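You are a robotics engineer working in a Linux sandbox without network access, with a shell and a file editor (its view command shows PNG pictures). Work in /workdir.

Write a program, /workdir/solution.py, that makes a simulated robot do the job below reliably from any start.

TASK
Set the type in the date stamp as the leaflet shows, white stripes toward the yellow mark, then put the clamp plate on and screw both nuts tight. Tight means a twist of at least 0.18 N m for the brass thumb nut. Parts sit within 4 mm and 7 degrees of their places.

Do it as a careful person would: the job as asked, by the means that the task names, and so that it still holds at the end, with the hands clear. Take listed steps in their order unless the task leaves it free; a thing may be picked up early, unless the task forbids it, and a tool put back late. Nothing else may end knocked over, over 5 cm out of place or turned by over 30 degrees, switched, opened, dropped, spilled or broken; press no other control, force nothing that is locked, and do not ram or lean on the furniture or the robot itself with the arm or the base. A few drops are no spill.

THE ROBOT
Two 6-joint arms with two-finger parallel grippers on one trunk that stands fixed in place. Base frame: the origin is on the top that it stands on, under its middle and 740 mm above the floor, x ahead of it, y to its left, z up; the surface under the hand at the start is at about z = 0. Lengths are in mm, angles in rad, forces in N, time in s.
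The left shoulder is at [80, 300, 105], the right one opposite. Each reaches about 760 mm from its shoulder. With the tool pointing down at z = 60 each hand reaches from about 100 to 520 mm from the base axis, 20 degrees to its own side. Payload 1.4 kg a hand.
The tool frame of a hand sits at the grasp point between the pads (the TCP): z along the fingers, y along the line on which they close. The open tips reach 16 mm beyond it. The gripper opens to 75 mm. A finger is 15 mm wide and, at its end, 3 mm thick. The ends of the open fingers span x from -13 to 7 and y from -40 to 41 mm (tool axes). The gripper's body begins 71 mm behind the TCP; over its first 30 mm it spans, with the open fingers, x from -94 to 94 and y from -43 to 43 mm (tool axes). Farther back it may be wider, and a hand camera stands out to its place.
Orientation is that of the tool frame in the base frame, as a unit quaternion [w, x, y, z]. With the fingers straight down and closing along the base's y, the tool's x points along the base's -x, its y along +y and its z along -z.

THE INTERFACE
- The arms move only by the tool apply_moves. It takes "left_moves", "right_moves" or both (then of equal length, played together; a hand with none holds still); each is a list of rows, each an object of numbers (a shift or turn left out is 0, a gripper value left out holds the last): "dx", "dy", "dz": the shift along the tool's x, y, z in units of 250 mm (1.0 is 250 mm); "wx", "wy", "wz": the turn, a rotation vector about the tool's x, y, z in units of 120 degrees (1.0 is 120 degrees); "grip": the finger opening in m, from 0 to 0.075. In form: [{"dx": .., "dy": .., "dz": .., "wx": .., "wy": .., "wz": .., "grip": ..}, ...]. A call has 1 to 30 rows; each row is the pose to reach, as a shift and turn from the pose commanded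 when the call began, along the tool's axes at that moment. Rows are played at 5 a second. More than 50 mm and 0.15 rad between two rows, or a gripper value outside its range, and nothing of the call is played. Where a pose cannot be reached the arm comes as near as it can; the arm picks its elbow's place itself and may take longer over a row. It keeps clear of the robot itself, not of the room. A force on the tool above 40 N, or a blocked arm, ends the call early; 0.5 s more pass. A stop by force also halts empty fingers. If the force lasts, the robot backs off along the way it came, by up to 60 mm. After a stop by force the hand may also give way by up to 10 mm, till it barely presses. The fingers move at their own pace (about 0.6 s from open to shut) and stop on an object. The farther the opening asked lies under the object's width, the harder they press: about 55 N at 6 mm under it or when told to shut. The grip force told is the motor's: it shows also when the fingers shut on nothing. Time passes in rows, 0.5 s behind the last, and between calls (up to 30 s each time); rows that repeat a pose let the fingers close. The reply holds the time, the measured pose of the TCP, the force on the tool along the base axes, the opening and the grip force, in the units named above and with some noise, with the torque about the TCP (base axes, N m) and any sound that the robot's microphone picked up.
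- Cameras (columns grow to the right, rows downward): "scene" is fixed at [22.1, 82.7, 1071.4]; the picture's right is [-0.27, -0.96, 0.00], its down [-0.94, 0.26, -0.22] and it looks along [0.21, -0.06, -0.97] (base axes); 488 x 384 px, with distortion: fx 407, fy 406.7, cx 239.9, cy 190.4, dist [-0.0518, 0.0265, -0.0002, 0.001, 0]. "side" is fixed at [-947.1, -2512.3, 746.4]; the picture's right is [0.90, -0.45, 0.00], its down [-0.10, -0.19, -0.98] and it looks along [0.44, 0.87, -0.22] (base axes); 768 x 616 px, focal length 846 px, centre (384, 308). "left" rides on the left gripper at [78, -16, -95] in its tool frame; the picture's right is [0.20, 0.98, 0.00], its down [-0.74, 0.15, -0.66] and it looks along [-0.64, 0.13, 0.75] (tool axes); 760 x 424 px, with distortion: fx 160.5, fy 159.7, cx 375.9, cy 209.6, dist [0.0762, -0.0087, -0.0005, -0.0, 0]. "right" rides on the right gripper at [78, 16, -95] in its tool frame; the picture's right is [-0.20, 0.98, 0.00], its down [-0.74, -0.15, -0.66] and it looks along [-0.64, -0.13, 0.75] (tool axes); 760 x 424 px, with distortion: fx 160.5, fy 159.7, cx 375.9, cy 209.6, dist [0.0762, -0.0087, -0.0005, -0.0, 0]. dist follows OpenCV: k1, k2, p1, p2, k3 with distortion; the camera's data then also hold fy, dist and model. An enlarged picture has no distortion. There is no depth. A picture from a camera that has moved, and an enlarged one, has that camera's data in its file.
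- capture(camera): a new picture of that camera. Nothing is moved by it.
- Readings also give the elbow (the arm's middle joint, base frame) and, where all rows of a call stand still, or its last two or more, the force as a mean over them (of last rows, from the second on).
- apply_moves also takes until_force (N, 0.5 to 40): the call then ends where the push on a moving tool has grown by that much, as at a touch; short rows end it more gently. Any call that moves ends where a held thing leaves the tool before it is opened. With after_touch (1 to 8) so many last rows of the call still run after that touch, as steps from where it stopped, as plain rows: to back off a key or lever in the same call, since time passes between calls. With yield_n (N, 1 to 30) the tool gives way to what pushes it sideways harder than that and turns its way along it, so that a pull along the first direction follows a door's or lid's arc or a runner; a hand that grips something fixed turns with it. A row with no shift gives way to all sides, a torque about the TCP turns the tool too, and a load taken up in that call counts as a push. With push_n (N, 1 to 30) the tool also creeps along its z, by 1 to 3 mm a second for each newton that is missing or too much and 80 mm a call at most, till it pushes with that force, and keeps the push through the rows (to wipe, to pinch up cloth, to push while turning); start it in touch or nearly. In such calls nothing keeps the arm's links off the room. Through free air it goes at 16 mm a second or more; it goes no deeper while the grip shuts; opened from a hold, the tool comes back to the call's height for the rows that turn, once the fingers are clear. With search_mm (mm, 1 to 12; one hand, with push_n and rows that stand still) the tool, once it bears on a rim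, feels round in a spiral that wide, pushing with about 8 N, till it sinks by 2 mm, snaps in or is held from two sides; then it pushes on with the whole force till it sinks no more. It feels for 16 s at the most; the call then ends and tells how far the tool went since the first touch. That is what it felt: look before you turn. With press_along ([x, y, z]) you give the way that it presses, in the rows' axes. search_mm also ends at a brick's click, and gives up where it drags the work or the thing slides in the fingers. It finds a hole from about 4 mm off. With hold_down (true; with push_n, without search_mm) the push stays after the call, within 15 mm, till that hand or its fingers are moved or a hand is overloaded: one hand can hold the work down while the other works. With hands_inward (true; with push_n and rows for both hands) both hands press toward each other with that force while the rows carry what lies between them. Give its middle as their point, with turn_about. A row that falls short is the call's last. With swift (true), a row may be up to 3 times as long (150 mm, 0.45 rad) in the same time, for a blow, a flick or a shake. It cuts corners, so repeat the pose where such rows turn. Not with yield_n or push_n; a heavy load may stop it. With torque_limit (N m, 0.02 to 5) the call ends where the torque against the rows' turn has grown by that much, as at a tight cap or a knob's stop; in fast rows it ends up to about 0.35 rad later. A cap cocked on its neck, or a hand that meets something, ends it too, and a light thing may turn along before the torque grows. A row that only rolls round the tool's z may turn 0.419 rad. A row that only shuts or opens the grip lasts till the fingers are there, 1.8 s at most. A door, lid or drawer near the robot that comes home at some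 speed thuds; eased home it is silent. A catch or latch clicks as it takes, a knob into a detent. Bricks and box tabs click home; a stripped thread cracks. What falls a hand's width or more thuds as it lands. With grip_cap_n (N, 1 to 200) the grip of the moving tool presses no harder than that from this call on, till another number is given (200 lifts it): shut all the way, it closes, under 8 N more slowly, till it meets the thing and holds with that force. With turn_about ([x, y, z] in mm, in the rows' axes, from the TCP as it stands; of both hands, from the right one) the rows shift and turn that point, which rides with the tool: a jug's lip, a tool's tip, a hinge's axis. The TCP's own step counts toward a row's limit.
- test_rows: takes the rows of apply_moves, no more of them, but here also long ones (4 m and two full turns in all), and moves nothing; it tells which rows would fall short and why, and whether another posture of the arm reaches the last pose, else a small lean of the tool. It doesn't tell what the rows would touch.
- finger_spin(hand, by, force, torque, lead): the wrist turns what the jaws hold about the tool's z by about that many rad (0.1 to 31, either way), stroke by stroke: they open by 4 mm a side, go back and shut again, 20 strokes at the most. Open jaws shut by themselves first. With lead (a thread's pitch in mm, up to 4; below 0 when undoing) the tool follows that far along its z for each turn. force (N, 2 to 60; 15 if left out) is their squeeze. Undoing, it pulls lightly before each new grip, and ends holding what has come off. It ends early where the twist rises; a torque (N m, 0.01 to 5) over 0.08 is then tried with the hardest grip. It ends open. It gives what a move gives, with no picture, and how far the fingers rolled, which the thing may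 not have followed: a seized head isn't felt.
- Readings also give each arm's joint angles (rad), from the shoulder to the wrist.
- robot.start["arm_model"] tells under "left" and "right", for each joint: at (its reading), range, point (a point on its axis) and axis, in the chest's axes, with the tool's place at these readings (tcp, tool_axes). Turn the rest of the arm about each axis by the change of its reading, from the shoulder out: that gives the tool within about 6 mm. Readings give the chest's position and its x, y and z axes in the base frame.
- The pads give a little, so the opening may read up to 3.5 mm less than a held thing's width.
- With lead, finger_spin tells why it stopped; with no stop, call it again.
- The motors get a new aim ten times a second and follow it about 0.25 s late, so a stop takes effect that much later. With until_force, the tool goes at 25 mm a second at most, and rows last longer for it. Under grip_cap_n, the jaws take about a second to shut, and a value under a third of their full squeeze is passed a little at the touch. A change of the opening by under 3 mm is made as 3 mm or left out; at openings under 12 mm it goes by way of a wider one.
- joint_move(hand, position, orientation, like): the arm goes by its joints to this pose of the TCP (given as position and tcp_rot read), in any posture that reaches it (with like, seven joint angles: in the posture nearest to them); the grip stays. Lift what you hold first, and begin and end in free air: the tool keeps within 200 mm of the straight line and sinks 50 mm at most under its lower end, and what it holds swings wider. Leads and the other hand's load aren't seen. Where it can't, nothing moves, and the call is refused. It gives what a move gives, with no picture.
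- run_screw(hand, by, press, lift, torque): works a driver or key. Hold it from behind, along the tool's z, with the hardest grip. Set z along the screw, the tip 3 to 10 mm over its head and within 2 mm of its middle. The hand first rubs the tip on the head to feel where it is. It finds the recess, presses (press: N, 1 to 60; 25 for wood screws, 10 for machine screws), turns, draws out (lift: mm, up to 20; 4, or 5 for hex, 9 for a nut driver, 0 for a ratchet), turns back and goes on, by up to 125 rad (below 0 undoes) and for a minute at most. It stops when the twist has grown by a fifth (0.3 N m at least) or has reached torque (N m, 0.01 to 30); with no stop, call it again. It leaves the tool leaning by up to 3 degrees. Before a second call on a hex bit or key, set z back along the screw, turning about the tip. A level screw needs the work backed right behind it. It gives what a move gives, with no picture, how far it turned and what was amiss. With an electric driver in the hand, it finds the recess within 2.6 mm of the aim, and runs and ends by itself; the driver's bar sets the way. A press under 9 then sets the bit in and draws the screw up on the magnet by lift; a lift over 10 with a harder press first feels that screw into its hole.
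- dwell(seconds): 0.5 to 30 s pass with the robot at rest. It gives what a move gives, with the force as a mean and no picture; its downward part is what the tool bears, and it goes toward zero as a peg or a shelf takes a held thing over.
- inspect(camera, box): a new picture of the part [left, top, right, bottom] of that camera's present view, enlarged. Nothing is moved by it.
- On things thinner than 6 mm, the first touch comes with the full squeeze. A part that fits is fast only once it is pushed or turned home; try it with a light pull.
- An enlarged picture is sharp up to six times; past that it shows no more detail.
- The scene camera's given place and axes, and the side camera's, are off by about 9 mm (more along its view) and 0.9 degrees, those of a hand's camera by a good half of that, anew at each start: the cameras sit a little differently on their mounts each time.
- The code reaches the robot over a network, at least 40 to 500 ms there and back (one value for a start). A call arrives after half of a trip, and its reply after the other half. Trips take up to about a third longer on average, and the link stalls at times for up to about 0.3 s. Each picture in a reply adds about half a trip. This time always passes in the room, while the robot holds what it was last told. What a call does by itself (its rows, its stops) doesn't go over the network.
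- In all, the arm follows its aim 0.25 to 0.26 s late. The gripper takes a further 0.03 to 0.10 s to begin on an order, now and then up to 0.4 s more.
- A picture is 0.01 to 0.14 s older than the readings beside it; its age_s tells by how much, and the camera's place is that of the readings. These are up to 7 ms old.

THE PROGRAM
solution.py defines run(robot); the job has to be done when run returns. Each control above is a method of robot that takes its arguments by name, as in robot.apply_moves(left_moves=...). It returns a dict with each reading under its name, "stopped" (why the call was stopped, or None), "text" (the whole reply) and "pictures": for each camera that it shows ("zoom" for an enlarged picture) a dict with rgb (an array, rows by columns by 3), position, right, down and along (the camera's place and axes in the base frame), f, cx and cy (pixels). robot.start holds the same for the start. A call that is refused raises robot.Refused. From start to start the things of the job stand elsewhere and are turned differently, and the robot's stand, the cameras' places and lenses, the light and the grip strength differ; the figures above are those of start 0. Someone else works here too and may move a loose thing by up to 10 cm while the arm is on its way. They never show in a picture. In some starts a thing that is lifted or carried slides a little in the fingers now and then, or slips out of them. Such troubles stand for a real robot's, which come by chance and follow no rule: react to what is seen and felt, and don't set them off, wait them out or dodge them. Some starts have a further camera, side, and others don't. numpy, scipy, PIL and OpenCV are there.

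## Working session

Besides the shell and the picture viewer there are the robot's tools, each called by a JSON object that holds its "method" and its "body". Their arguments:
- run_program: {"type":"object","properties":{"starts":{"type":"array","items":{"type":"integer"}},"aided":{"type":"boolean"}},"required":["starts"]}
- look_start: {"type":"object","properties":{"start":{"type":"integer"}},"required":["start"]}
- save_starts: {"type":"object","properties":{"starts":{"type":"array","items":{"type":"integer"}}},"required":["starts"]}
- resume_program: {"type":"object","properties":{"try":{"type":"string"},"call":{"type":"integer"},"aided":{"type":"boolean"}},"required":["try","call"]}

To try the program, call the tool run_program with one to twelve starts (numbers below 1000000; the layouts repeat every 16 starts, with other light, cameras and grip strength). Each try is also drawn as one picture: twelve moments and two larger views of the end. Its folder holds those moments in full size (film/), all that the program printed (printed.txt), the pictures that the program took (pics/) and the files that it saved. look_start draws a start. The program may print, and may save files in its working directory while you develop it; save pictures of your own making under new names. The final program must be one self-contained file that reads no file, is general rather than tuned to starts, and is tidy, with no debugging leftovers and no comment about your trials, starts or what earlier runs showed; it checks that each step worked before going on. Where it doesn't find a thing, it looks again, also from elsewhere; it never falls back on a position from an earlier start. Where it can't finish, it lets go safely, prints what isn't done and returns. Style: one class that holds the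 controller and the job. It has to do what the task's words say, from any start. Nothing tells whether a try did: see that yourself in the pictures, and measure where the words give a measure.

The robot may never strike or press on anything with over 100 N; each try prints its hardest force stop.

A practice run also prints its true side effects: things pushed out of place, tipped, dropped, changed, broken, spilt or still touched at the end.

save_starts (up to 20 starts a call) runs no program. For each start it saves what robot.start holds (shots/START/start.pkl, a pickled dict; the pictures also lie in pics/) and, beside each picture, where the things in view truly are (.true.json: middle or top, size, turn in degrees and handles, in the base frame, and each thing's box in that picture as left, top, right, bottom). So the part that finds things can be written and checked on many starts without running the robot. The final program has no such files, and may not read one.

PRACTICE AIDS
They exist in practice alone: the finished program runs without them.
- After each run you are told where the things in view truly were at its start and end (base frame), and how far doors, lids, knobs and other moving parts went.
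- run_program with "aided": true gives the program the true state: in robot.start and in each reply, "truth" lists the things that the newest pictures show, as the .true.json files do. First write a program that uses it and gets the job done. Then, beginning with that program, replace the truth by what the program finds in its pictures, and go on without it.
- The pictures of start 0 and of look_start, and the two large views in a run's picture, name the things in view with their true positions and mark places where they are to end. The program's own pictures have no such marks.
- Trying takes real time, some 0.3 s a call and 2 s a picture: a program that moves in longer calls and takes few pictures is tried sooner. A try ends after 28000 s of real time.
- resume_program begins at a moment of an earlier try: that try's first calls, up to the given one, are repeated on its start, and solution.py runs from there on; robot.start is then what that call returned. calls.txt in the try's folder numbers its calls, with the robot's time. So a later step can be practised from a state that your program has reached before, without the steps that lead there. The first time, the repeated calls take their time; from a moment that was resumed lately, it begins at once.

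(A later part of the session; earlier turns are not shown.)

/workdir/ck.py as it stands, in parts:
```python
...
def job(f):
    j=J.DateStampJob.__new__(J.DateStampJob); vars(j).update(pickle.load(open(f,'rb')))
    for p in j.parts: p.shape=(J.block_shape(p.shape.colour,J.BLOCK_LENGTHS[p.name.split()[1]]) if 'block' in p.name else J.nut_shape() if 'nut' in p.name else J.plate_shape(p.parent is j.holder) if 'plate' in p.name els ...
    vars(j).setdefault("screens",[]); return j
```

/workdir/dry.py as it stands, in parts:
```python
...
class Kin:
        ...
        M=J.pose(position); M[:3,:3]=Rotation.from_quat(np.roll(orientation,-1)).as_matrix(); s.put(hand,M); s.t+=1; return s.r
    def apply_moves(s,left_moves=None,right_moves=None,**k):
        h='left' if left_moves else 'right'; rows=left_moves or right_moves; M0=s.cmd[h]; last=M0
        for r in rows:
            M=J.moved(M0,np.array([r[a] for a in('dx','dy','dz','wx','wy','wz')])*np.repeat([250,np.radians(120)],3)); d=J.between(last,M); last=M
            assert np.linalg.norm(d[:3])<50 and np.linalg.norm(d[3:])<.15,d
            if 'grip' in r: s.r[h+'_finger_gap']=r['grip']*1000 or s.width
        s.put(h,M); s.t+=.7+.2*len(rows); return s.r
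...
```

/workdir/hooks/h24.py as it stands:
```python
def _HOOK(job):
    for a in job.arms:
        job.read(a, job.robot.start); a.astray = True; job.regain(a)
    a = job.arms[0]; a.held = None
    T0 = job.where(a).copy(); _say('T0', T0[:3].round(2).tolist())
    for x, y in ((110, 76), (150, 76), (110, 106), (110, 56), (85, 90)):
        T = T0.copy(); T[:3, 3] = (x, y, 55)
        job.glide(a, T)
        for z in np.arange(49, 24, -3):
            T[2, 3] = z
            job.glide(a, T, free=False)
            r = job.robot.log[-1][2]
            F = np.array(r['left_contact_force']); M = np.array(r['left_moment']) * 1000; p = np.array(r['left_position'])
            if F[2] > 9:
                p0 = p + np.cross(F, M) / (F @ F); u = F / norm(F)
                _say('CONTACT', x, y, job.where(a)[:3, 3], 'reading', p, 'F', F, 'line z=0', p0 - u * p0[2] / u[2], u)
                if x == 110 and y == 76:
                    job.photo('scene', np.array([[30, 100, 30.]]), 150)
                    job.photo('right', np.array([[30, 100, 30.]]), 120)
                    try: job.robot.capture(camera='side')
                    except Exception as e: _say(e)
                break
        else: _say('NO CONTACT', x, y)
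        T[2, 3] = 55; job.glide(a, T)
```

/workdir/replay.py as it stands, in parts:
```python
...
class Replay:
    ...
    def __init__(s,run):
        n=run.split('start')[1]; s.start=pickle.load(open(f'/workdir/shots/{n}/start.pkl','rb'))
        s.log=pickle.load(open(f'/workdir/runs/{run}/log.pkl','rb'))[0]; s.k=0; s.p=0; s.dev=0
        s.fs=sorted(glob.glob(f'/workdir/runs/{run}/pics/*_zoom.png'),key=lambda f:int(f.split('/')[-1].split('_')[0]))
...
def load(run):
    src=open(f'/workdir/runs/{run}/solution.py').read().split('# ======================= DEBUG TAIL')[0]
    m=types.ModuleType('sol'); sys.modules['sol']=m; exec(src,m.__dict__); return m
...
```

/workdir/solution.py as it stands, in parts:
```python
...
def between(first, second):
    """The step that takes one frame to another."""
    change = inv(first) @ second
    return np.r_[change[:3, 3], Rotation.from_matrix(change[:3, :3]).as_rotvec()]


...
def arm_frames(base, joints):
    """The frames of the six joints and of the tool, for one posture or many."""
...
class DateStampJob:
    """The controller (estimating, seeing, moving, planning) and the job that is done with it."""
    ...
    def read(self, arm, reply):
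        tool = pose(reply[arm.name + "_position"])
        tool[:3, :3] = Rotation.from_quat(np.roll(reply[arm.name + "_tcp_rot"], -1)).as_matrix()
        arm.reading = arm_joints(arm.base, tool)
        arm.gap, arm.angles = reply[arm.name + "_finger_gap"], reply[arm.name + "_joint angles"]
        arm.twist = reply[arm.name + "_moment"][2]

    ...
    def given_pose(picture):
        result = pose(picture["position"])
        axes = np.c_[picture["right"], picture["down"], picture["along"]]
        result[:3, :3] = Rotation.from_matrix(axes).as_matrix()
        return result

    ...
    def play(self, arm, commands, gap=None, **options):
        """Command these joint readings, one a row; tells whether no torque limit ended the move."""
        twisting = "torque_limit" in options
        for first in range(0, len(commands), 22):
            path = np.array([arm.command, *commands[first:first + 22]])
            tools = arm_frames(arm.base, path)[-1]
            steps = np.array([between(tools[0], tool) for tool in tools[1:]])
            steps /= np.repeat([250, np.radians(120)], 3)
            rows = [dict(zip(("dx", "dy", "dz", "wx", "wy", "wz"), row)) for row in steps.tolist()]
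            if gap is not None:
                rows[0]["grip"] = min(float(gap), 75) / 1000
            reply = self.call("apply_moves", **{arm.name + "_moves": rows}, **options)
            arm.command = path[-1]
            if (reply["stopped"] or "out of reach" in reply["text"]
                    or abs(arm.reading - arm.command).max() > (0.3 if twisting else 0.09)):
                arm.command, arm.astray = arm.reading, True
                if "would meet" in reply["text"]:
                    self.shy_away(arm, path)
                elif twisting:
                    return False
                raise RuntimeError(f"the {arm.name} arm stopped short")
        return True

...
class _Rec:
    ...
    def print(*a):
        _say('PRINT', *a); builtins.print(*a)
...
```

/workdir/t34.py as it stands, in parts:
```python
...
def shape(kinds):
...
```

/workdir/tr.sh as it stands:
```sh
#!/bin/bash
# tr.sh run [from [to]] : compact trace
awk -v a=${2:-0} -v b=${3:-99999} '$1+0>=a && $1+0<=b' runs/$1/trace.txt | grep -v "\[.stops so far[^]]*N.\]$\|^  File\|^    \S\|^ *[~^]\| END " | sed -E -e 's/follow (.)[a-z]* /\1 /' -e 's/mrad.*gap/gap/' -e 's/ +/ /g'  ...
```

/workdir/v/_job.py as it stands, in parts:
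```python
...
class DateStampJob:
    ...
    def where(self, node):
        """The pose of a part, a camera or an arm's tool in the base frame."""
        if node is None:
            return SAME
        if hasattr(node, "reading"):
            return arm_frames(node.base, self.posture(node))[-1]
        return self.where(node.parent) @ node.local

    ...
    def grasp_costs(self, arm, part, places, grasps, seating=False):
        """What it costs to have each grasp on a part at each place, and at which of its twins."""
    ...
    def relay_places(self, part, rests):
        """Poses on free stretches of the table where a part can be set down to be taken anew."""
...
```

```bash
cd /workdir && sed -n 370,710p src/d_job.py; cat src/z_debug.py
```

```text
        self.release(arm, self.holder, self.where(self.holder) @ seat, play, gap)
        self.rise(arm, 40)
        self.look_at_holder(arm)
        if part is not self.plate:
            self.look(arm.name, part)

    def insert_block(self, arm, seat):
        """Bring a block down beside its neighbour, move it up to it, and lower it into the slot."""
        outward = 7 * np.sign(seat[0, 3] - self.blocks[0].places[0][0, 3])
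        depth = HOLDER_TOP - SLOT_FLOOR
        self.hover(arm, seat, [(outward, 0, 44), (outward, 0, 38)])
        self.glide(arm, self.over(arm, seat, x=outward, z=26), pace=8)
        if self.miss(arm.held, seat)[2] < 30:
            self.glide(arm, self.over(arm, seat, z=depth + 3), pace=4)
            self.look_at_holder(arm)
            self.settle(arm, self.over(arm, seat, z=depth + 3))
            self.lower(arm, seat, (depth - 5.5, -1), [(0, 5, 0), (4, 0, 0), (0, 7, 0.04)])
            if self.miss(arm.held, seat)[2] < depth - 4:    # a finger may rest on the neighbour
                self.leave_on_holder(arm, seat, arm.width + 10)
                return
        raise RuntimeError(f"the {arm.held.name} doesn't go into its slot")

    def fit_plate(self, arm, seat):
        """The plate hides the holder, so it comes in from a side that leaves the camera a view."""
        aside = arm.side * np.sign((seat @ inv(arm.held.local))[1, 1])
        offset = self.hover(arm, seat, [(0, y * aside, 44) for y in (40, -50, 60, -65, 25, -35)])
        self.glide(arm, self.over(arm, seat, y=offset[1] / 5, z=33), pace=8)
        self.look(arm.name, self.holder)
        self.glide(arm, self.over(arm, seat, z=29), pace=3)
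        self.settle(arm, self.over(arm, seat, z=29), 0.5)
        sweeps = [(5, 0, 0), (0, 4, 0), (0, 0, 0.025), (9, 0, 0), (0, 7, 0), (13, 0, 0)]
        if not self.lower(arm, seat, (18, 11, -1), sweeps):
            raise RuntimeError("the clamp plate doesn't go down over the type and the studs")
        self.plate.shape = plate_shape(seated=True)
        self.leave_on_holder(arm, seat, 72)

    def stud_costs(self, shift):
        """With the holder shifted: the cost of getting at both studs, and of each hold on it."""
        holder, nut = self.holder, self.nuts[0]
        start = holder.local
        holder.local = pose(shift) @ start
        seats = holder.local @ np.array(nut.places)
        studs = [self.grasp_costs(arm, nut, seats, nut.shape.grasps, seating=True)[0]
                 for arm in self.arms]
        holds = [self.grasp_costs(arm, holder, holder.local[None], holder.shape.grasps)[0][0]
                 for arm in self.arms]
        foot = carry(holder.local, holder.shape.point * (1, 1, 0.25))
        room = self.room(foot, np.zeros(len(foot)), [holder, self.plate, *self.blocks])
        holder.local = start
        return np.min(studs, (0, 2)).sum(), np.array(holds) + 0.1 * max(15 - room, 0) * any(shift)

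    def shift_holder(self):
        """Slide the holder a little way if a stud stands where no hand gets at it from above."""
        holder, self.shift_due = self.holder, False
        shifts = np.vstack([np.zeros(3), ring(22, 0, 12), ring(34, 0, 12)])
        studs, holds = map(np.array, zip(*map(self.stud_costs, shifts)))
        costs = (studs + norm(shifts, axis=1) / 200)[:, None, None] + holds + holds[0]
        if not costs.min() < studs[0] - 0.5:
            return
        best, side, choice = np.unravel_index(costs.argmin(), costs.shape)
        shift, arm, tool = shifts[best], self.arms[side], holder.shape.grasps[choice].tool
        self.make_way(arm, [self.reach(arm, pose(shift) @ holder.local @ tool)])
        self.travel(arm, self.reach(arm, holder.local @ tool @ pose(-42 * Z)), 75)
        self.look_at_holder(arm)
        self.settle(arm, holder.local @ tool @ pose(-36 * Z), 1)
        self.glide(arm, holder.local @ tool, pace=5)
        self.grip(arm, 0)
        start, gripped = holder.local, self.where(arm)
        self.loosen(holder, (2, 2, 0, 0, 0, 0.03))
        for lead in np.arange(4, norm(shift) + 40, 4):    # the hand takes some of the weight
            aim = pose(lead * unit(shift) + min(lead, 7) * Z) @ gripped
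            self.follow(arm, [self.reach(arm, aim)], free=False)
            gone = (self.where(arm) - gripped)[:3, 3] * (1, 1, 0)
            holder.local = pose(gone) @ start
            if (gone - shift) @ unit(shift) > -2:
                break
        self.follow(arm, [self.posture(arm)], free=False)
        self.grip(arm, 75)
        self.rise(arm, 42)
        self.look_at_holder(arm)

    def widest_stroke(self, arms, place, grasps):
        """An arm, and its tool's poses on a nut at this place, that turn the nut far in one go."""
        best = Record(merit=0)
        spare = [self.holder, self.plate, *self.nuts]
        places = np.array([place, pose(36 * Z) @ place])
        for arm, grasp in itertools.product(arms, grasps):
            tools = inv(spins(TURN_STEPS)) @ grasp
            postures = arm_joints(arm.base, places[:, None] @ tools)
            free = self.leeway(arm, postures) > 0.07
            if free.any():
                room = self.clearance(arm, postures[free], 38, spare, loaded=False, alone=True)
                free[free] = room > 1
            lengths = [np.argmin(np.roll(free[0], -first)) for first in range(TURN_STEPS)] * free[1]
            first = np.argmax(lengths)
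            merit = lengths[first] * grasp[2, 2] ** 8
            if merit > best.merit:
                stroke = np.roll(tools, -first, 0)[:lengths[first]]
                best = Record(merit=merit, arm=arm, tools=stroke)
        if best.merit == 0 or len(best.tools) < 5:
            raise RuntimeError("there is no room to turn a nut")
        self.make_way(best.arm, arm_joints(best.arm.base, place @ best.tools[::5]))
        return best.arm, best.tools

    def turn_nut(self, arm, nut, tools, press):
        """One stroke with a light push, in small steps once the nut bears; tells if it is tight."""
        place = self.where(nut) if nut.parent is self.holder else self.where(arm) @ inv(tools[0])
        depths = press + THREAD_PITCH * np.arange(len(tools)) / TURN_STEPS
        sinking = np.array([pose(-depth * Z) for depth in depths])
        postures = self.subdivide(arm, self.reach(arm, sinking @ place @ tools), 50, 0.045)
        done = 0
        for _ in postures:
            careful = nut.small_steps > 0
            last = min(done + (1 if careful else 42), len(postures) - 1)
            if last == done:
                break
            way = postures[last:done:-3][::-1]
            if self.follow(arm, way, free=False, torque_limit=1 if careful else 0.25):
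                gain = arm.twist - np.median(nut.idle_twists)
                if gain > NUT_TWIST:
                    return True
                done, nut.small_steps = last, 8 if gain > 0.15 else nut.small_steps - 1
                if nut.small_steps < 0:
                    nut.idle_twists.append(arm.twist)
            elif careful:
                raise RuntimeError(f"the {arm.name} arm was stopped while turning {nut.name}")
            else:
                done, nut.small_steps = norm(postures - self.posture(arm), axis=1).argmin(), 8
        return False

    def start_nut(self, arm, seat):
        """Set a nut on its stud and give it a first turn; a light pull shows whether it took."""
        nut = arm.held
        place = self.where(self.holder) @ pose(THREAD_LENGTH * Z) @ seat
        tools = self.widest_stroke([arm], place, [inv(nut.local)])[1]
        seat = seat @ tools[0] @ nut.local
        stud = Record(name="stud", parent=self.holder, local=pose(seat[:3, 3] * (1, 1, 0)),
                      state=None, known=True, shape=stud_shape())
        back = -(seat @ inv(nut.local))[:3, 2]
        offset = self.hover(arm, seat, [44 * back])
        self.loosen(self.holder, (1, 1, 0, 0, 0, 0))
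        if not self.look(arm.name, stud):
            raise RuntimeError("the stud isn't where it should be")
        self.glide(arm, self.over(arm, seat, *0.8 * offset), pace=6)
        self.look(arm.name, stud)
        self.glide(arm, self.over(arm, seat, z=13), pace=4)
        self.settle(arm, self.over(arm, seat, z=13), 0.5)
        sweeps = [(0, 4, 0), (4, 0, 0), (0, 7, 0), (7, 0, 0)]
        sunk = self.lower(arm, seat, [THREAD_LENGTH - 1], sweeps)
        nut.idle_twists, nut.small_steps, nut.unseen = [0.1], 0, 0
        try:
            self.turn_nut(arm, nut, tools[:TURN_STEPS // 2 + 1], 1.5)
        except RuntimeError as trouble:
            if not sunk:
                raise
            print(f"The first turn ended early: {trouble}.")
        low = self.where(arm)
        self.rise(arm, 6)
        if self.where(arm)[2, 3] > low[2, 3] + 3.5:
            raise RuntimeError(f"{nut.name} didn't take the thread")
        self.glide(arm, low, pace=3, free=False)
        self.leave_on_holder(arm, pose((THREAD_LENGTH - 0.5) * Z) @ seat, 38)

    def look_at_nut(self, arm, nut):
        self.loosen(self.holder, (0.7, 0.7, 0, 0, 0, 0.007))
        self.loosen(nut, (0, 0, 0.4, 0, 0, 0))
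        nut.unseen = 0 if self.look(arm.name, nut) else nut.unseen + 1
        if nut.unseen > 2:
            self.lose(nut)
        if nut.unseen:
            raise RuntimeError(f"{nut.name} isn't seen on its stud")

    def tighten(self, nut):
        """Turn a nut down stroke by stroke until it bears on the plate with the twist asked."""
        arm, tools = self.widest_stroke(self.arms, self.where(nut),
                                        [pose(Z) @ grasp.tool for grasp in nut.shape.grasps])
        self.travel(arm, self.reach(arm, pose(36 * Z) @ self.where(nut) @ tools[0]), 38)
        self.look_at_holder(arm)
        self.look_at_nut(arm, nut)
        self.glide(arm, self.where(nut) @ tools[0], pace=6)
        for _ in range(8 * TURN_STEPS // (len(tools) - 1)):
            self.grip(arm, 0)
            if not 22 < arm.gap < 28:
                raise RuntimeError(f"{nut.name} wasn't gripped as planned")
            tight = self.turn_nut(arm, nut, tools, 0.5)
            if tight:    # ease off before letting go
                self.follow(arm, [self.posture(arm)], free=False)
            self.grip(arm, 38)
            self.regain(arm)
            on_nut = inv(self.where(nut)) @ self.where(arm)
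            done = np.argmin([norm(between(on_nut, tool)[3:]) for tool in tools])
            nut.local = pose(-THREAD_PITCH * done / TURN_STEPS * Z) @ nut.local
            if tight:
                break
            self.follow(arm, self.reach(arm, self.where(nut) @ tools[done::-1]))
            self.look_at_nut(arm, nut)
        self.rise(arm, 36)
        self.look_at_holder(arm)
        self.look_at_nut(arm, nut)
        if not tight or nut.local[2, 3] > HOLDER_TOP + PLATE_THICKNESS + 2.5:
            raise RuntimeError(f"{nut.name} doesn't come down tight on the plate")
        nut.tight = True

    # ---------------------------------------------------------------------------- the job

    def done(self, part):
        """Whether a part was last seen in its place; a nut also has to be tight."""
        if part in self.nuts:
            return part.tight
        if not part.known or part.parent is not self.holder:
            return False
        misses = [self.miss(part, part.places[0] @ twin) for twin in part.shape.twins]
        return any(norm(miss[:3]) < 3.3 and norm(miss[3:]) < 0.1 for miss in misses)

    def recover(self, arm):
        """After a mishap: get clear, and find out whether the hand still holds its part."""
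        if arm.held is not None and abs(arm.gap - arm.width) > 4:
            self.lose(arm.held)
            arm.held = None
        if arm.held is None and 3 < arm.gap < 66 and self.where(arm)[2, 3] < 85:
            self.grip(arm, arm.gap + 6)
        if self.where(arm)[2, 3] < 85:
            self.rise(arm, 90 - self.where(arm)[2, 3])
        self.regain(arm)

    def advance(self, part):
        """Take the next step that brings a part toward its seat."""
        if part in self.nuts and part.parent is self.holder:
            self.tighten(part)
            return
        self.locate(part)
        if part in self.nuts and self.shift_due:
            self.shift_holder()
        move, arm = self.plan(part), part.parent
        if arm not in self.arms:
            if move is None:
                self.shove(part)
            else:
                self.pick(part, move)
        elif move is None or arm.doubts > 1:
            self.lay_aside(arm)
        elif not move.seated:
            self.set_down(arm, move.place)
        else:
            part.failures.append((arm.name, self.over(arm, move.place)))
            if part in self.blocks:
                self.insert_block(arm, move.place)
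            elif part is self.plate:
                self.fit_plate(arm, move.place)
            else:
                self.start_nut(arm, move.place)

    def install(self, part):
        """Bring a part to its seat on the holder, beginning anew after a mishap."""
        troubles = 0
        for _ in range(24):
            try:
                if troubles:
                    for arm in self.arms:
                        self.recover(arm)
                if self.done(part):
                    return
                self.advance(part)
            except RuntimeError as trouble:
                print(f"Trouble: {trouble}.")
                troubles += 1
                if troubles > 8:
                    break
        raise RuntimeError(f"the {part.name} isn't in its place")

    def check_type(self):
        """Look the rows over from up to three sides, for blocks that are gone or face wrongly."""
        verdicts = {block.name: None for block in self.blocks}
        for _ in range(3):
            doubtful = [block for block in self.blocks
                        if not verdicts[block.name] or block.facing < 2]
            if not doubtful:
                return
            stand = self.viewpoint(self.arms, doubtful, np.ones(len(doubtful)))
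            self.travel(stand.arm, stand.posture)
            if self.follow_holder(stand.arm.name, 0.3):
                view = self.close_up(stand.arm.name, self.holder)
                for block in self.blocks:
                    self.read_mark(block, view)
                    verdict = self.fills(block, view)
                    if verdict is not None and not verdicts[block.name]:
                        verdicts[block.name] = verdict
        for block in self.blocks:
            if verdicts[block.name] is False:
                self.lose(block)

    def set_type(self):
        """Set all blocks, and see that each stands right before the plate covers them."""
        for _ in range(3):
            for block in self.blocks:
                self.install(block)
            try:
                self.check_type()
            except RuntimeError as trouble:
                print(f"Trouble: {trouble}.")
                for arm in self.arms:
                    self.recover(arm)
            if all(self.done(block) for block in self.blocks):
                return
        raise RuntimeError("the type doesn't stay in its place")

    def withdraw(self, arm):
        """Put down what the hand still holds, and fold the arm away."""
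        for _ in range(4):
            try:
                self.recover(arm)
                if arm.held is not None:
                    self.lay_aside(arm)
                self.park(arm)
                return
            except RuntimeError as trouble:
                print(f"Trouble: {trouble}.")
        print(f"The {arm.name} arm isn't folded away.")

    def run(self):
        """Do the job in the leaflet's order; whatever happens, end with the hands clear."""
        try:
            self.survey()
            self.set_type()
            for part in (self.plate, *self.nuts):
                self.install(part)
        except (RuntimeError, LookupError) as trouble:
            print(f"Giving up: {trouble}.")
        for arm in self.arms:
            self.withdraw(arm)
        undone = ", ".join(part.name for part in self.parts[1:] if not self.done(part))
        print(f"Not done: {undone}." if undone else "The type is set and both nuts are tight.")


def run(robot):
    DateStampJob(robot).run()


# ======================= DEBUG TAIL (not part of the final program) =======================
import pickle as _pk, time as _time, os as _os, traceback as _tb
np.set_printoptions(precision=2, suppress=True, linewidth=200)
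_TR = []


class _Rec:
    def __init__(s, robot):
        s._r, s.start, s.Refused, s.log, s.t = robot, robot.start, robot.Refused, [], 0

    def __getattr__(s, name):
        def f(**kw):
            try:
                r = getattr(s._r, name)(**kw)
            except s._r.Refused as e:
                s.log.append((name, kw, {'refused': str(e)})); _say('REFUSED', name, e); raise
            s.log.append((name, kw, {k: (v if k != 'pictures' else {n: {a: b for a, b in p.items() if a != 'rgb'} for n, p in v.items()}) for k, v in r.items()}))
            s.t = r.get('t', s.t)
            extra = [l for l in r['text'].split('\n') if not l.startswith(('left_', 'right_', 'chest', 't:', 'left joints', 'right joints', 'stops so far')) and 'of its own' not in l]
            if extra or r['stopped']: _say('  REPLY', name, extra)
            return r
        return f


def _say(*a):
    r = _STATE.get('rec')
    line = ('%4d p%-3d %6.1f ' % (len(r.log), sum(e[0] == 'inspect' for e in r.log), r.t) if r else '') + ' '.join(str(x) for x in a)
    with open('trace.txt', 'a') as f: f.write(line + '\n')


_STATE = {}


def _p6(M):
    return np.r_[M[:3, 3], np.degrees(Rotation.from_matrix(M[:3, :3]).as_rotvec())].round(1)


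def _instrument():
    C = DateStampJob
    def wrap(name, after=None, before=None):
        orig = getattr(C, name)
        def f(self, *a, **k):
            if before: before(self, *a, **k)
            r = orig(self, *a, **k)
            if after: after(self, r, *a, **k)
            return r
        setattr(C, name, f)
    def after_fit(self, fit, part, view, expected, spread):
        n = sum(e[0] == 'inspect' for e in self.robot.log)
        if fit is None:
            _say('    fit', part.name, view.name, None); return
        d = between(expected, fit.seen)
        _say('    fit', part.name, view.name, 'sup %.2f share %.2f surp %.1f' % (fit.support, fit.share, fit.surprise), np.r_[d[:3], np.degrees(d[3:])].round(1))
        _STATE.setdefault('fits', []).append((n, part.name, fit.outline.pixel.astype(np.float32), self.convincing(fit)))
    wrap('fit', after_fit)
    wrap('identify', lambda s, r, v, b, c: _say('   identify', c, b.spot.round(), r and r.name, r and _p6(s.where(r)), r and r.facing))
    wrap('look', lambda s, r, n, p: _say('   look', n, p.name, r, _p6(p.local), 'facing', getattr(p, 'facing', 0)))
    wrap('plan', lambda s, r, p: _say(' plan', p.name, r and ({'seated': r.seated, 'place': _p6(r.place)} if hasattr(r, 'place') else (r.arm.name, _p6(r.tool), r.width))))
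    wrap('follow', lambda s, r, arm, ps, *a, **k: _say('    follow', arm.name, _p6(s.where(arm))[:3], 'err', (s.where(arm) - arm_frames(arm.base, ps[-1])[-1])[:3, 3].round(1), 'mrad', (1e3 * (s.posture(arm) - ps[-1])).round(), arm.rising, 'gap', arm.gap, 'F', s.robot.log[-1][2].get(arm.name + '_contact_force'), 'M', arm.twist))
    wrap('settle', lambda s, r, arm, t, *a, **k: _say('    settle', arm.name, between(s.where(arm), t)[:3].round(1), np.degrees(between(s.where(arm), t)[3:]).round(1), 'lag', (1e3 * (arm.reading - arm.command)).round()))
    wrap('turn_nut', lambda s, r, arm, nut, t, p: _say('   TURN', r, len(t), 'twist', arm.twist, nut.idle_twists[-3:], 'z', nut.local[2, 3].round(1)))
    wrap('register', lambda s, r, n: _say('   register', n, [np.degrees(a.offset).round(1) for a in s.arms if a.name == n], (s.cameras[n].local - s.cameras[n].parent.mount)[:3, 3].round(1)))
    wrap('fills', lambda s, r, b, v: _say('   fills', b.name, r, 'facing', b.facing))
    wrap('follow_holder', lambda s, r, n, sh: _say('   holder', n, r, _p6(s.holder.local)))
    wrap('grip', lambda s, r, arm, g: _say('    grip', arm.name, g, arm.gap))
    wrap('miss', lambda s, r, p, seat: norm(r[3:]) < 0.2 and _say('   miss', p.name, np.r_[r[:3], np.degrees(r[3:])].round(2)))
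    wrap('check_hold', lambda s, r, arm: _say('   hold', _p6(inv(arm.held.local))))
    wrap('find_leaflet', lambda s, r, v: _say(' leaflet', r, _p6(s.where(s.cameras['scene']) @ s.leaflet.seen)))
    for name in [n for n in ('search', 'visit', 'pick', 'set_down', 'insert_block', 'recover', 'park', 'discover', 'fit_plate', 'start_nut', 'tighten', 'shove', 'set_type', 'lay_aside', 'roam', 'shift_holder') if hasattr(C, n)]:
        wrap(name, before=lambda s, *a, _n=name, **k: _say(' >', _n, *[getattr(x, 'name', x) for x in a if isinstance(x, (str, float, int)) or hasattr(x, 'name')]))
    def checkpoint(self, part):
        n = len(self.robot.log) + _STATE.get('base', 0)
        _say('INSTALL', part.name, 'call', n, 'offsets', [np.degrees(a.offset).round(1) for a in self.arms])
        _pk.dump({k: v for k, v in vars(self).items() if k != 'robot'}, open('ck_%d.pkl' % n, 'wb'))
    wrap('install', before=checkpoint)


def _ck(job):
    _pk.dump({k: v for k, v in vars(job).items() if k != 'robot'}, open('ck_%d.pkl' % (len(job.robot.log) + _STATE.get('base', 0)), 'wb'))


def run(robot):
    global print
    import builtins
    def print(*a):
        _say('PRINT', *a); builtins.print(*a)
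    rec = _STATE['rec'] = _Rec(robot)
    _instrument()
    t0 = _time.time()
    try:
        if _RESUME:
            ck = min(_RESUME, key=lambda f: sum(norm(np.subtract(a.angles, robot.start[a.name + '_joint angles'])) for a in _pk.load(open(f, 'rb'))['arms']))
            job = DateStampJob.__new__(DateStampJob); vars(job).update(_pk.load(open(ck, 'rb'))); job.robot = rec
            _STATE['base'] = int(ck.split('_')[-1].split('.')[0]); _STATE['ck'] = ck; _say('RESUMED', ck)
            vars(job).setdefault('shift_due', True)
            if 'screens' not in vars(job):
                _L = job.where(job.cameras['scene']) @ job.leaflet.seen; job.screens = [solid(LEAFLET) @ inv(_L), np.array([[0, -1, 0, 95]]) @ inv(_L)]
            for n in job.nuts: vars(n).setdefault('tight', any(n is t for t in vars(job).get('tight', [])))
            for p in job.parts:
                p.shape = (block_shape(p.shape.colour, BLOCK_LENGTHS[p.name.split()[1]]) if 'block' in p.name else nut_shape() if 'nut' in p.name else plate_shape(p.parent is job.holder) if 'plate' in p.name else holder_shape())
            fresh = _Rec(robot); fresh.start = _pk.load(open('/workdir/shots/0/start.pkl', 'rb'))
            for p, q in zip(job.parts, DateStampJob(fresh).parts): p.places = q.places
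            DateStampJob.survey = lambda s: None
        else:
            job = DateStampJob(rec)
        _HOOK(job)
    except Exception:
        _say(_tb.format_exc()); print(_tb.format_exc()[-600:])
    finally:
        _say('END', [(p.name, p.known, getattr(p.parent, 'name', None), _p6(job.where(p))) for p in job.parts])
        _pk.dump((rec.log, _STATE.get('fits')), open('log.pkl', 'wb'))
        builtins.print('sim %.0f s, wall %.0f s, %d calls' % (rec.t, _time.time() - t0, len(rec.log)))
```

```bash
cd /workdir && cat rep.py && cat ck.py && cat build.py && cat hooks/h23.py && cat > m1.py <<'EOF'
import pickle, glob, numpy as np, importlib.util, sys
spec = importlib.util.spec_from_file_location('sol', 'solution.py'); S = importlib.util.module_from_spec(spec); spec.loader.exec_module(S)
from numpy.linalg import inv
np.set_printoptions(precision=2, suppress=True, linewidth=200)
class R: pass
out=[]
for f in sorted(glob.glob('shots/*/start.pkl'), key=lambda f:int(f.split('/')[1])):
    r=R(); r.start=pickle.load(open(f,'rb'))
    j=S.DateStampJob(r)
    for arm in j.arms:
        m=inv(S.arm_frames(arm.base,arm.reading)[-1])@j.given_pose(j.lenses[arm.name])
        d=S.between(arm.mount,m); out.append((int(f.split('/')[1]),arm.side,*d[:3],*np.degrees(d[3:])))
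out=np.array(out); print(len(out)); print(np.abs(out[:,2:]).mean(0)); print(out[np.argsort(-np.linalg.norm(out[:,2:5],axis=1))[:12]]); print(out[np.argsort(-np.linalg.norm(out[:,5:],axis=1))[:5]])
EOF
python3 m1.py
```

```text
def edit(f):
    f='/workdir/src/'+f
    def rep(a,b,n=1):
        s=open(f).read(); assert s.count(a)>=1,('missing',a); assert n==0 or s.count(a)==n,('count',s.count(a),a); open(f,'w').write(s.replace(a,b))
    def span(a,b,new):
        s=open(f).read(); i=s.index(a); k=s.index(b,i) if b else len(s); open(f,'w').write(s[:i]+new+s[k:])
    rep.span=span
    return rep
A,B,C,D,Zz=map(edit,('a_math.py','b_see.py','c_move.py','d_job.py','z_debug.py'))
from dry import *
np.set_printoptions(linewidth=200,precision=2,suppress=True)
def job(f):
    j=J.DateStampJob.__new__(J.DateStampJob); vars(j).update(pickle.load(open(f,'rb')))
    for p in j.parts: p.shape=(J.block_shape(p.shape.colour,J.BLOCK_LENGTHS[p.name.split()[1]]) if 'block' in p.name else J.nut_shape() if 'nut' in p.name else J.plate_shape(p.parent is j.holder) if 'plate' in p.name else J.holder_shape())
    vars(j).setdefault("screens",[]); return j
import sys,glob
# python3 build.py [final | debug [resume.pkl] [hook.py]]
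src=''.join(open(f).read() for f in sorted(glob.glob('/workdir/src/[a-y]_*.py')))
if sys.argv[1:2]!=['final']:
    res=[a for a in sys.argv[1:] if a.endswith('.pkl')]; hook=[a for a in sys.argv[1:] if a.endswith('.py')]
    src+=open('/workdir/src/z_debug.py').read()+'\n\n_RESUME = %r\n'%['/workdir/'+r for r in res]
    src+=open(hook[0]).read() if hook else 'def _HOOK(job): job.run()\n'
compile(src,'solution.py','exec'); open('/workdir/solution.py','w').write(src); print(len(src.split('\n')),'lines')
def _HOOK(job):
    DateStampJob.set_type = lambda s: None
    job.run()
120
[0.24 0.22 0.22 0.05 0.06 0.05]
[[176.    -1.     0.02   0.02   5.76  -0.05   0.13   0.08]
 [145.    -1.     0.04  -1.63  -0.08  -0.01  -0.02  -0.1 ]
 [157.    -1.     0.2   -0.11   0.86   0.1   -0.01   0.11]
 [ 13.    -1.     0.54  -0.54  -0.22   0.04  -0.04   0.02]
 [148.     1.     0.3   -0.54  -0.5   -0.14   0.02  -0.01]
 [160.     1.    -0.44  -0.38  -0.51   0.07   0.08   0.14]
 [175.    -1.    -0.38  -0.64  -0.14  -0.06   0.01  -0.07]
 [153.     1.     0.02  -0.7   -0.23  -0.    -0.05   0.13]
 [140.     1.    -0.6    0.32   0.16   0.07   0.03   0.16]
 [139.     1.    -0.55  -0.29  -0.3   -0.11   0.03   0.09]
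 [141.    -1.     0.55   0.15   0.37   0.12  -0.02  -0.09]
 [175.     1.     0.31  -0.53  -0.29  -0.04  -0.03  -0.03]]
[[ 14.    -1.    -0.17   0.1    0.28   0.1    0.17  -0.1 ]
 [162.    -1.     0.26  -0.15  -0.36   0.13   0.04  -0.15]
 [149.    -1.    -0.02   0.05   0.02  -0.01   0.2   -0.04]
 [157.     1.    -0.08  -0.14  -0.09  -0.     0.15   0.13]
 [160.    -1.    -0.43   0.06   0.     0.15   0.11   0.07]]
```

```bash
cd /workdir && cat > m2.py <<'EOF'
import pickle, glob, numpy as np, importlib.util, sys
spec = importlib.util.spec_from_file_location('sol', 'solution.py'); S = importlib.util.module_from_spec(spec); spec.loader.exec_module(S)
from numpy.linalg import inv
from scipy.spatial.transform import Rotation
np.set_printoptions(precision=2, suppress=True, linewidth=200)
for run in ['061_start173','061_start176','061_start175']:
    log,_=pickle.load(open(f'runs/{run}/log.pkl','rb'))
    print([k for k in next(r for n,kw,r in log if n=='inspect')])
    # noise of the readings of an arm at rest
    d=[]
    for (n0,k0,r0),(n1,k1,r1) in zip(log,log[1:]):
        if n0==n1=='apply_moves' and 'left_moves' not in k0 and 'left_moves' not in k1: d.append(np.subtract(r0['left_position'],r1['left_position']))
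    print('rest noise', np.std(d,0)/2**.5, np.median(np.abs(d),0), len(d))
    d=[]
    for (n0,k0,r0),(n1,k1,r1) in zip(log,log[1:]):
        if n0==n1=='inspect' and k0['camera']==k1['camera']!='scene': d.append(np.subtract(r0['pictures']['zoom']['position'],r1['pictures']['zoom']['position']))
    print('pic noise', np.median(np.abs(d),0), len(d))
EOF
python3 m2.py; cat start0/pics/000_left.json; echo; cat shots/176/pics/*right.json | head -60
```

```text
['stopped', 'text', '0.98 times; it has an f, cx and cy of its own', 'pictures']
rest noise nan nan 0
pic noise [0. 0. 0.] 55
['stopped', 'text', '0.98 times; it has an f, cx and cy of its own', 'pictures']
rest noise [0.03 0.03 0.04] [0. 0. 0.] 241
pic noise [0. 0. 0.] 158
['stopped', 'text', '0.98 times; it has an f, cx and cy of its own', 'pictures']
rest noise [0.09 0.03 0.03] [0.1 0.  0.1] 3
pic noise [0. 0. 0.] 49
{"position": [321.1, 279.9, 202.5], "right": [-0.2075, 0.9782, -0.0034], "down": [0.7463, 0.1605, 0.6461], "along": [0.6325, 0.1315, -0.7633], "f": 160.5, "cx": 375.9, "cy": 209.6, "fy": 159.7, "dist": [0.0762, -0.0087, -0.0005, -0.0, 0], "model": "radial", "age_s": 0.025}
{"position": [325.1, -280.5, 213.5], "right": [0.2069, 0.9783, 0.003], "down": [0.7602, -0.1627, 0.629], "along": [0.6159, -0.1278, -0.7774], "f": 160.5, "cx": 375.9, "cy": 209.6, "fy": 159.7, "dist": [0.0762, -0.0087, -0.0005, -0.0, 0], "model": "radial", "age_s": 0.043}
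numpy/_core/_methods.py:222: RuntimeWarning: Degrees of freedom <= 0 for slice
  ret = _var(a, axis=axis, dtype=dtype, out=out, ddof=ddof,
numpy/_core/_methods.py:180: RuntimeWarning: invalid value encountered in divide
  arrmean = um.true_divide(arrmean, div, out=arrmean,
numpy/_core/_methods.py:214: RuntimeWarning: invalid value encountered in scalar divide
  ret = ret.dtype.type(ret / rcount)
numpy/_core/fromnumeric.py:3860: RuntimeWarning: Mean of empty slice.
  return _methods._mean(a, axis=axis, dtype=dtype,
numpy/_core/_methods.py:144: RuntimeWarning: invalid value encountered in scalar divide
  ret = ret.dtype.type(ret / rcount)
```

```bash
cd /workdir && cat > m2.py <<'EOF'
import pickle, glob, numpy as np, importlib.util, sys
spec = importlib.util.spec_from_file_location('sol', 'solution.py'); S = importlib.util.module_from_spec(spec); spec.loader.exec_module(S)
from numpy.linalg import inv
from scipy.spatial.transform import Rotation
np.set_printoptions(precision=2, suppress=True, linewidth=200)
class R: pass
for s in [173,175,176,177,178]:
    run=f'061_start{s}'
    log,_=pickle.load(open(f'runs/{run}/log.pkl','rb'))
    r=R(); r.start=pickle.load(open(f'shots/{s}/start.pkl','rb')); j=S.DateStampJob(r)
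    for arm in j.arms:
        m=inv(S.arm_frames(arm.base,arm.reading)[-1])@j.given_pose(j.lenses[arm.name]); d0=S.between(arm.mount,m)
        ds=[]; last=None
        for n,k,rep in log:
            if n=='apply_moves' and 'refused' not in rep: last=rep; moved=arm.name+'_moves' in k; rows=k.get(arm.name+'_moves')
            if n=='inspect' and k['camera']==arm.name and last:
                j.read(arm,last); m=inv(S.arm_frames(arm.base,arm.reading)[-1])@j.given_pose(rep['pictures']['zoom']); ds.append(S.between(arm.mount,m)); last=None
        ds=np.array(ds); ds[:,3:]*=57.3; d0[3:]*=57.3
        print(s,arm.name,d0,np.median(ds,0),np.median(abs(ds-np.median(ds,0)),0),len(ds))
EOF
python3 m2.py
```

```text
173 left [-0.43 -0.35 -0.27 -0.   -0.    0.09] [ 0.01 -0.25 -0.07  0.   -0.06  0.08] [0.22 0.23 0.17 0.04 0.03 0.03] 94
173 right [-0.25 -0.08  0.16 -0.   -0.1   0.03] [-0.16  0.2   0.09  0.03  0.01 -0.02] [0.17 0.09 0.01 0.03 0.04 0.04] 4
175 left [ 0.31 -0.53 -0.29 -0.04 -0.03 -0.03] [ 0.02 -0.09  0.05  0.02 -0.03  0.03] [0.12 0.18 0.19 0.04 0.05 0.05] 96
175 right [-0.38 -0.64 -0.14 -0.06  0.01 -0.07] [ 0.19 -0.19 -0.01  0.04  0.01  0.03] [0.08 0.11 0.06 0.02 0.01 0.01] 3
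176 left [ 0.2   0.15  0.19 -0.08  0.09  0.15] [ 0.12 -0.03 -0.03 -0.02 -0.05  0.08] [0.17 0.19 0.2  0.07 0.04 0.04] 61
176 right [ 0.02  0.02  5.76 -0.05  0.13  0.08] [ 0.1  -0.03  5.83 -0.03 -0.03  0.05] [0.25 0.2  0.11 0.07 0.06 0.05] 96
177 left [ 0.3  -0.41  0.07 -0.06  0.07  0.05] [ 0.27 -0.01 -0.05  0.    0.04 -0.05] [0.21 0.21 0.15 0.03 0.03 0.04] 41
177 right [-0.36 -0.22 -0.22 -0.    0.12 -0.13] [ 0.05  0.04 -0.09  0.01  0.08 -0.08] [0.23 0.17 0.19 0.03 0.04 0.03] 59
178 left [ 0.32 -0.12 -0.04  0.04  0.04 -0.07] [ 0.16 -0.13 -0.02  0.01  0.04 -0.02] [0.3  0.22 0.18 0.04 0.05 0.05] 96
178 right [-0.11 -0.19 -0.03  0.08  0.05  0.01] [ 0.18  0.1  -0.27  0.01  0.12 -0.12] [0.32 0.18 0.2  0.09 0.03 0.02] 4
```

```bash
cd /workdir && cat > m2.py <<'EOF'
import pickle, glob, numpy as np, importlib.util, sys
spec = importlib.util.spec_from_file_location('sol', 'solution.py'); S = importlib.util.module_from_spec(spec); spec.loader.exec_module(S)
from numpy.linalg import inv
from scipy.spatial.transform import Rotation
np.set_printoptions(precision=2, suppress=True, linewidth=200)
class R: pass
al=[]
for s in [172,173,174,175,177,178,179,180,181,182,183]:
    run=f'061_start{s}'
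    log,_=pickle.load(open(f'runs/{run}/log.pkl','rb'))
    r=R(); r.start=pickle.load(open(f'shots/173/start.pkl','rb')); j=S.DateStampJob(r)
    for arm in j.arms:
        last=None
        for n,k,rep in log:
            if n!='inspect' and 'refused' not in rep: last=rep
            if n=='inspect' and k['camera']==arm.name and last:
                j.read(arm,last); m=inv(S.arm_frames(arm.base,arm.reading)[-1])@j.given_pose(rep['pictures']['zoom']); al.append(S.between(arm.mount,m)); last=None
al=np.array(al); al[:,3:]*=57.3
print(len(al), al.mean(0), al.std(0)); print(np.percentile(np.linalg.norm(al[:,:3],axis=1),[50,90,99,99.9,100])); print(np.percentile(np.linalg.norm(al[:,3:],axis=1),[50,90,99,99.9,100]))
EOF
python3 m2.py
```

```text
1225 [-0.01 -0.1   0.01 -0.   -0.    0.  ] [0.32 0.32 0.3  0.08 0.08 0.09]
[0.45 0.78 1.36 1.93 2.22]
[0.12 0.2  0.31 0.45 0.58]
```

```bash
cd /workdir && W=170 ./tr.sh 061_start172 440 480 | grep -v "   fit " | head -70; cat > u1.py <<'EOF'
from ck import *
from numpy.linalg import inv, norm
j=job('runs/061_start172/ck_429.pkl')
nut=j.nuts[1]
print([ (p.name, j.where(p)[:3,3].round()) for p in j.parts])
nut.parent=None; nut.failures=[]
for name,rest in zip(('up','edge','down'),nut.shape.rests):
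    places=j.relay_places(nut,[rest])
    print(name,len(places))
    for arm in j.arms:
        c,t=j.grasp_costs(arm,nut,places,nut.shape.grasps)
        print(arm.name,np.isfinite(c).sum(0), c.min(0))
EOF
python3 u1.py
```

```text
 440 p163 662.1 l [398.1 313.2 59.2] err [ 0.2 -0.8 -0.8] gap 24.6 F [-1.7, -0.2, -3.8] M -0.01
 441 p164 662.1 fit nut 2 left sup 0.97 share 0.76 surp 0.0 [-0.2 0.1 -0.1 -0. 0.1 -0. ]
 441 p164 662.1 hold [ -1.1 -0.1 19.9 0.2 167.8 0. ]
 441 p164 662.1 plan nut 2 {'seated': np.True_, 'place': array([104., 0., 38., 0., 0., 75.])}
 441 p164 662.1 > start_nut left
 441 p164 662.1 > park right
 442 p164 664.8 r [ 218. -153. 181.4] err [1.5 1.2 1.9] gap 38.2 F [-1.1, -1.7, -2.4] M -0.04
 443 p164 669.1 REPLY apply_moves ['heard: thud, thud', 'stopped in row 15 (left hand): the held thing left the tool; the commanded pose is now the measured one']
 443 p164 669.1 PRINT Trouble: the left arm stopped short.
 443 p164 669.1 > recover left
 444 p164 670.1 > recover right
 444 p164 670.1 > search
 444 p164 670.1 > discover scene
 449 p169 670.1 > park left 0
 450 p169 674.9 l [273.3 300.9 177.6] err [-0.5 0.9 -2. ] gap 0.0 F [-1.7, -0.3, -1.7] M -0.02
 450 p169 674.9 > park right 0
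 451 p169 677.0 r [ 270.7 -303.4 179.3] err [-3.1 -3.4 -0.3] gap 38.2 F [0.7, -1.1, 1.2] M 0.05
 451 p169 677.0 > discover scene
 456 p174 677.0 > park left 1.1
 457 p174 681.9 l [162.1 116.4 180.8] err [-4.3 1.9 1.3] gap 0.0 F [0.2, 2.0, -3.4] M -0.06
 457 p174 681.9 > park right -0.5
 458 p174 683.2 r [ 262.1 -365.3 180.7] err [-2.1 -2.1 1.1] gap 38.2 F [-2.3, 1.5, -2.8] M 0.07
 458 p174 683.2 > discover scene
 463 p179 683.2 > discover left
 465 p181 683.2 identify brass [ 113. -115. 12.] None None None
 465 p181 683.2 > discover right
 466 p182 683.2 > park left -0.5
 467 p182 690.2 l [254. 396.9 179.3] err [ 1.5 3.9 -0.2] gap 0.0 F [0.2, -1.6, -0.3] M 0.06
 467 p182 690.2 > park right 1.1
 468 p182 693.2 r [ 170.8 -109. 183.2] err [4.4 5.6 3.6] gap 38.2 F [-0.8, 1.1, 1.7] M -0.08
 468 p182 693.2 > discover scene
 473 p187 693.2 > discover left
 474 p188 693.2 > discover right
 476 p190 693.2 fit nut 2 right sup 0.75 share 1.00 surp 0.9 [ 2. 7.1 -3.8 -0.2 -0.1 -0. ]
 476 p190 693.2 fit nut 2 right sup 0.72 share 1.00 surp 0.7 [ 6.5 0. 3. -0. -0.2 -0. ]
 476 p190 693.2 fit nut 2 right sup 0.45 share 1.00 surp 2.9 [-2.9 0.5 -3. 1.7 0. 0. ]
 476 p190 693.2 identify brass [224. 236. 12.] None None None
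 476 p190 693.2 > park left -0.7499144664219874
 477 p190 698.3 l [217.6 446.8 177.3] err [ 1.1 1. -2.3] gap 0.0 F [1.2, -1.9, -1.2] M 0.09
 477 p190 698.3 > park right 0.43555833324212156
 478 p190 700.3 r [ 251.2 -205.8 180.1] err [-1.4 1.2 0.5] gap 38.2 F [1.1, 2.1, 3.4] M -0.07
 478 p190 700.3 > discover scene
[('holder', array([ 114., -146.,    0.])), ('red day block', array([ 103., -160.,   20.])), ('red month block', array([ 124., -163.,   19.])), ('red year block', array([ 157., -170.,   20.])), ('red word block', array([  71., -153.,   20.])), ('blue day block', array([ 109., -130.,   21.])), ('blue month block', array([ 131., -134.,   20.])), ('blue year block', array([ 162., -140.,   20.])), ('blue word block', array([  77., -124.,   21.])), ('clamp plate', array([ 113., -146.,   31.])), ('nut 1', array([ 216., -165.,   38.])), ('nut 2', array([409., 314.,   0.]))]
up 108
left [108 108 108 108 108 108   0   0 108 108   0   0   0   0] [0.34 0.41 0.44 0.51 0.6  0.79  inf  inf 0.56 0.89  inf  inf  inf  inf]
right [108 108 108 108 108 108   0   0 108 108   0   0   0   0] [0.34 0.41 0.43 0.51 0.6  0.78  inf  inf 0.56 0.89  inf  inf  inf  inf]
edge 108
left [ 0  0  0  0  0  0 42 46  0  0  0  0 46 39] [ inf  inf  inf  inf  inf  inf 0.73 0.57  inf  inf  inf  inf 0.57 1.02]
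right [ 0  0  0  0  0  0 36 39  0  0  0  0 39 34] [ inf  inf  inf  inf  inf  inf 0.73 0.57  inf  inf  inf  inf 0.57 1.02]
down 108
left [  0   0   0   0   0   0   0   0   0   0 108 108   0   0] [ inf  inf  inf  inf  inf  inf  inf  inf  inf  inf 1.11 0.85  inf  inf]
right [  0   0   0   0   0   0   0   0   0   0 108 108   0   0] [ inf  inf  inf  inf  inf  inf  inf  inf  inf  inf 1.11 0.85  inf  inf]
```

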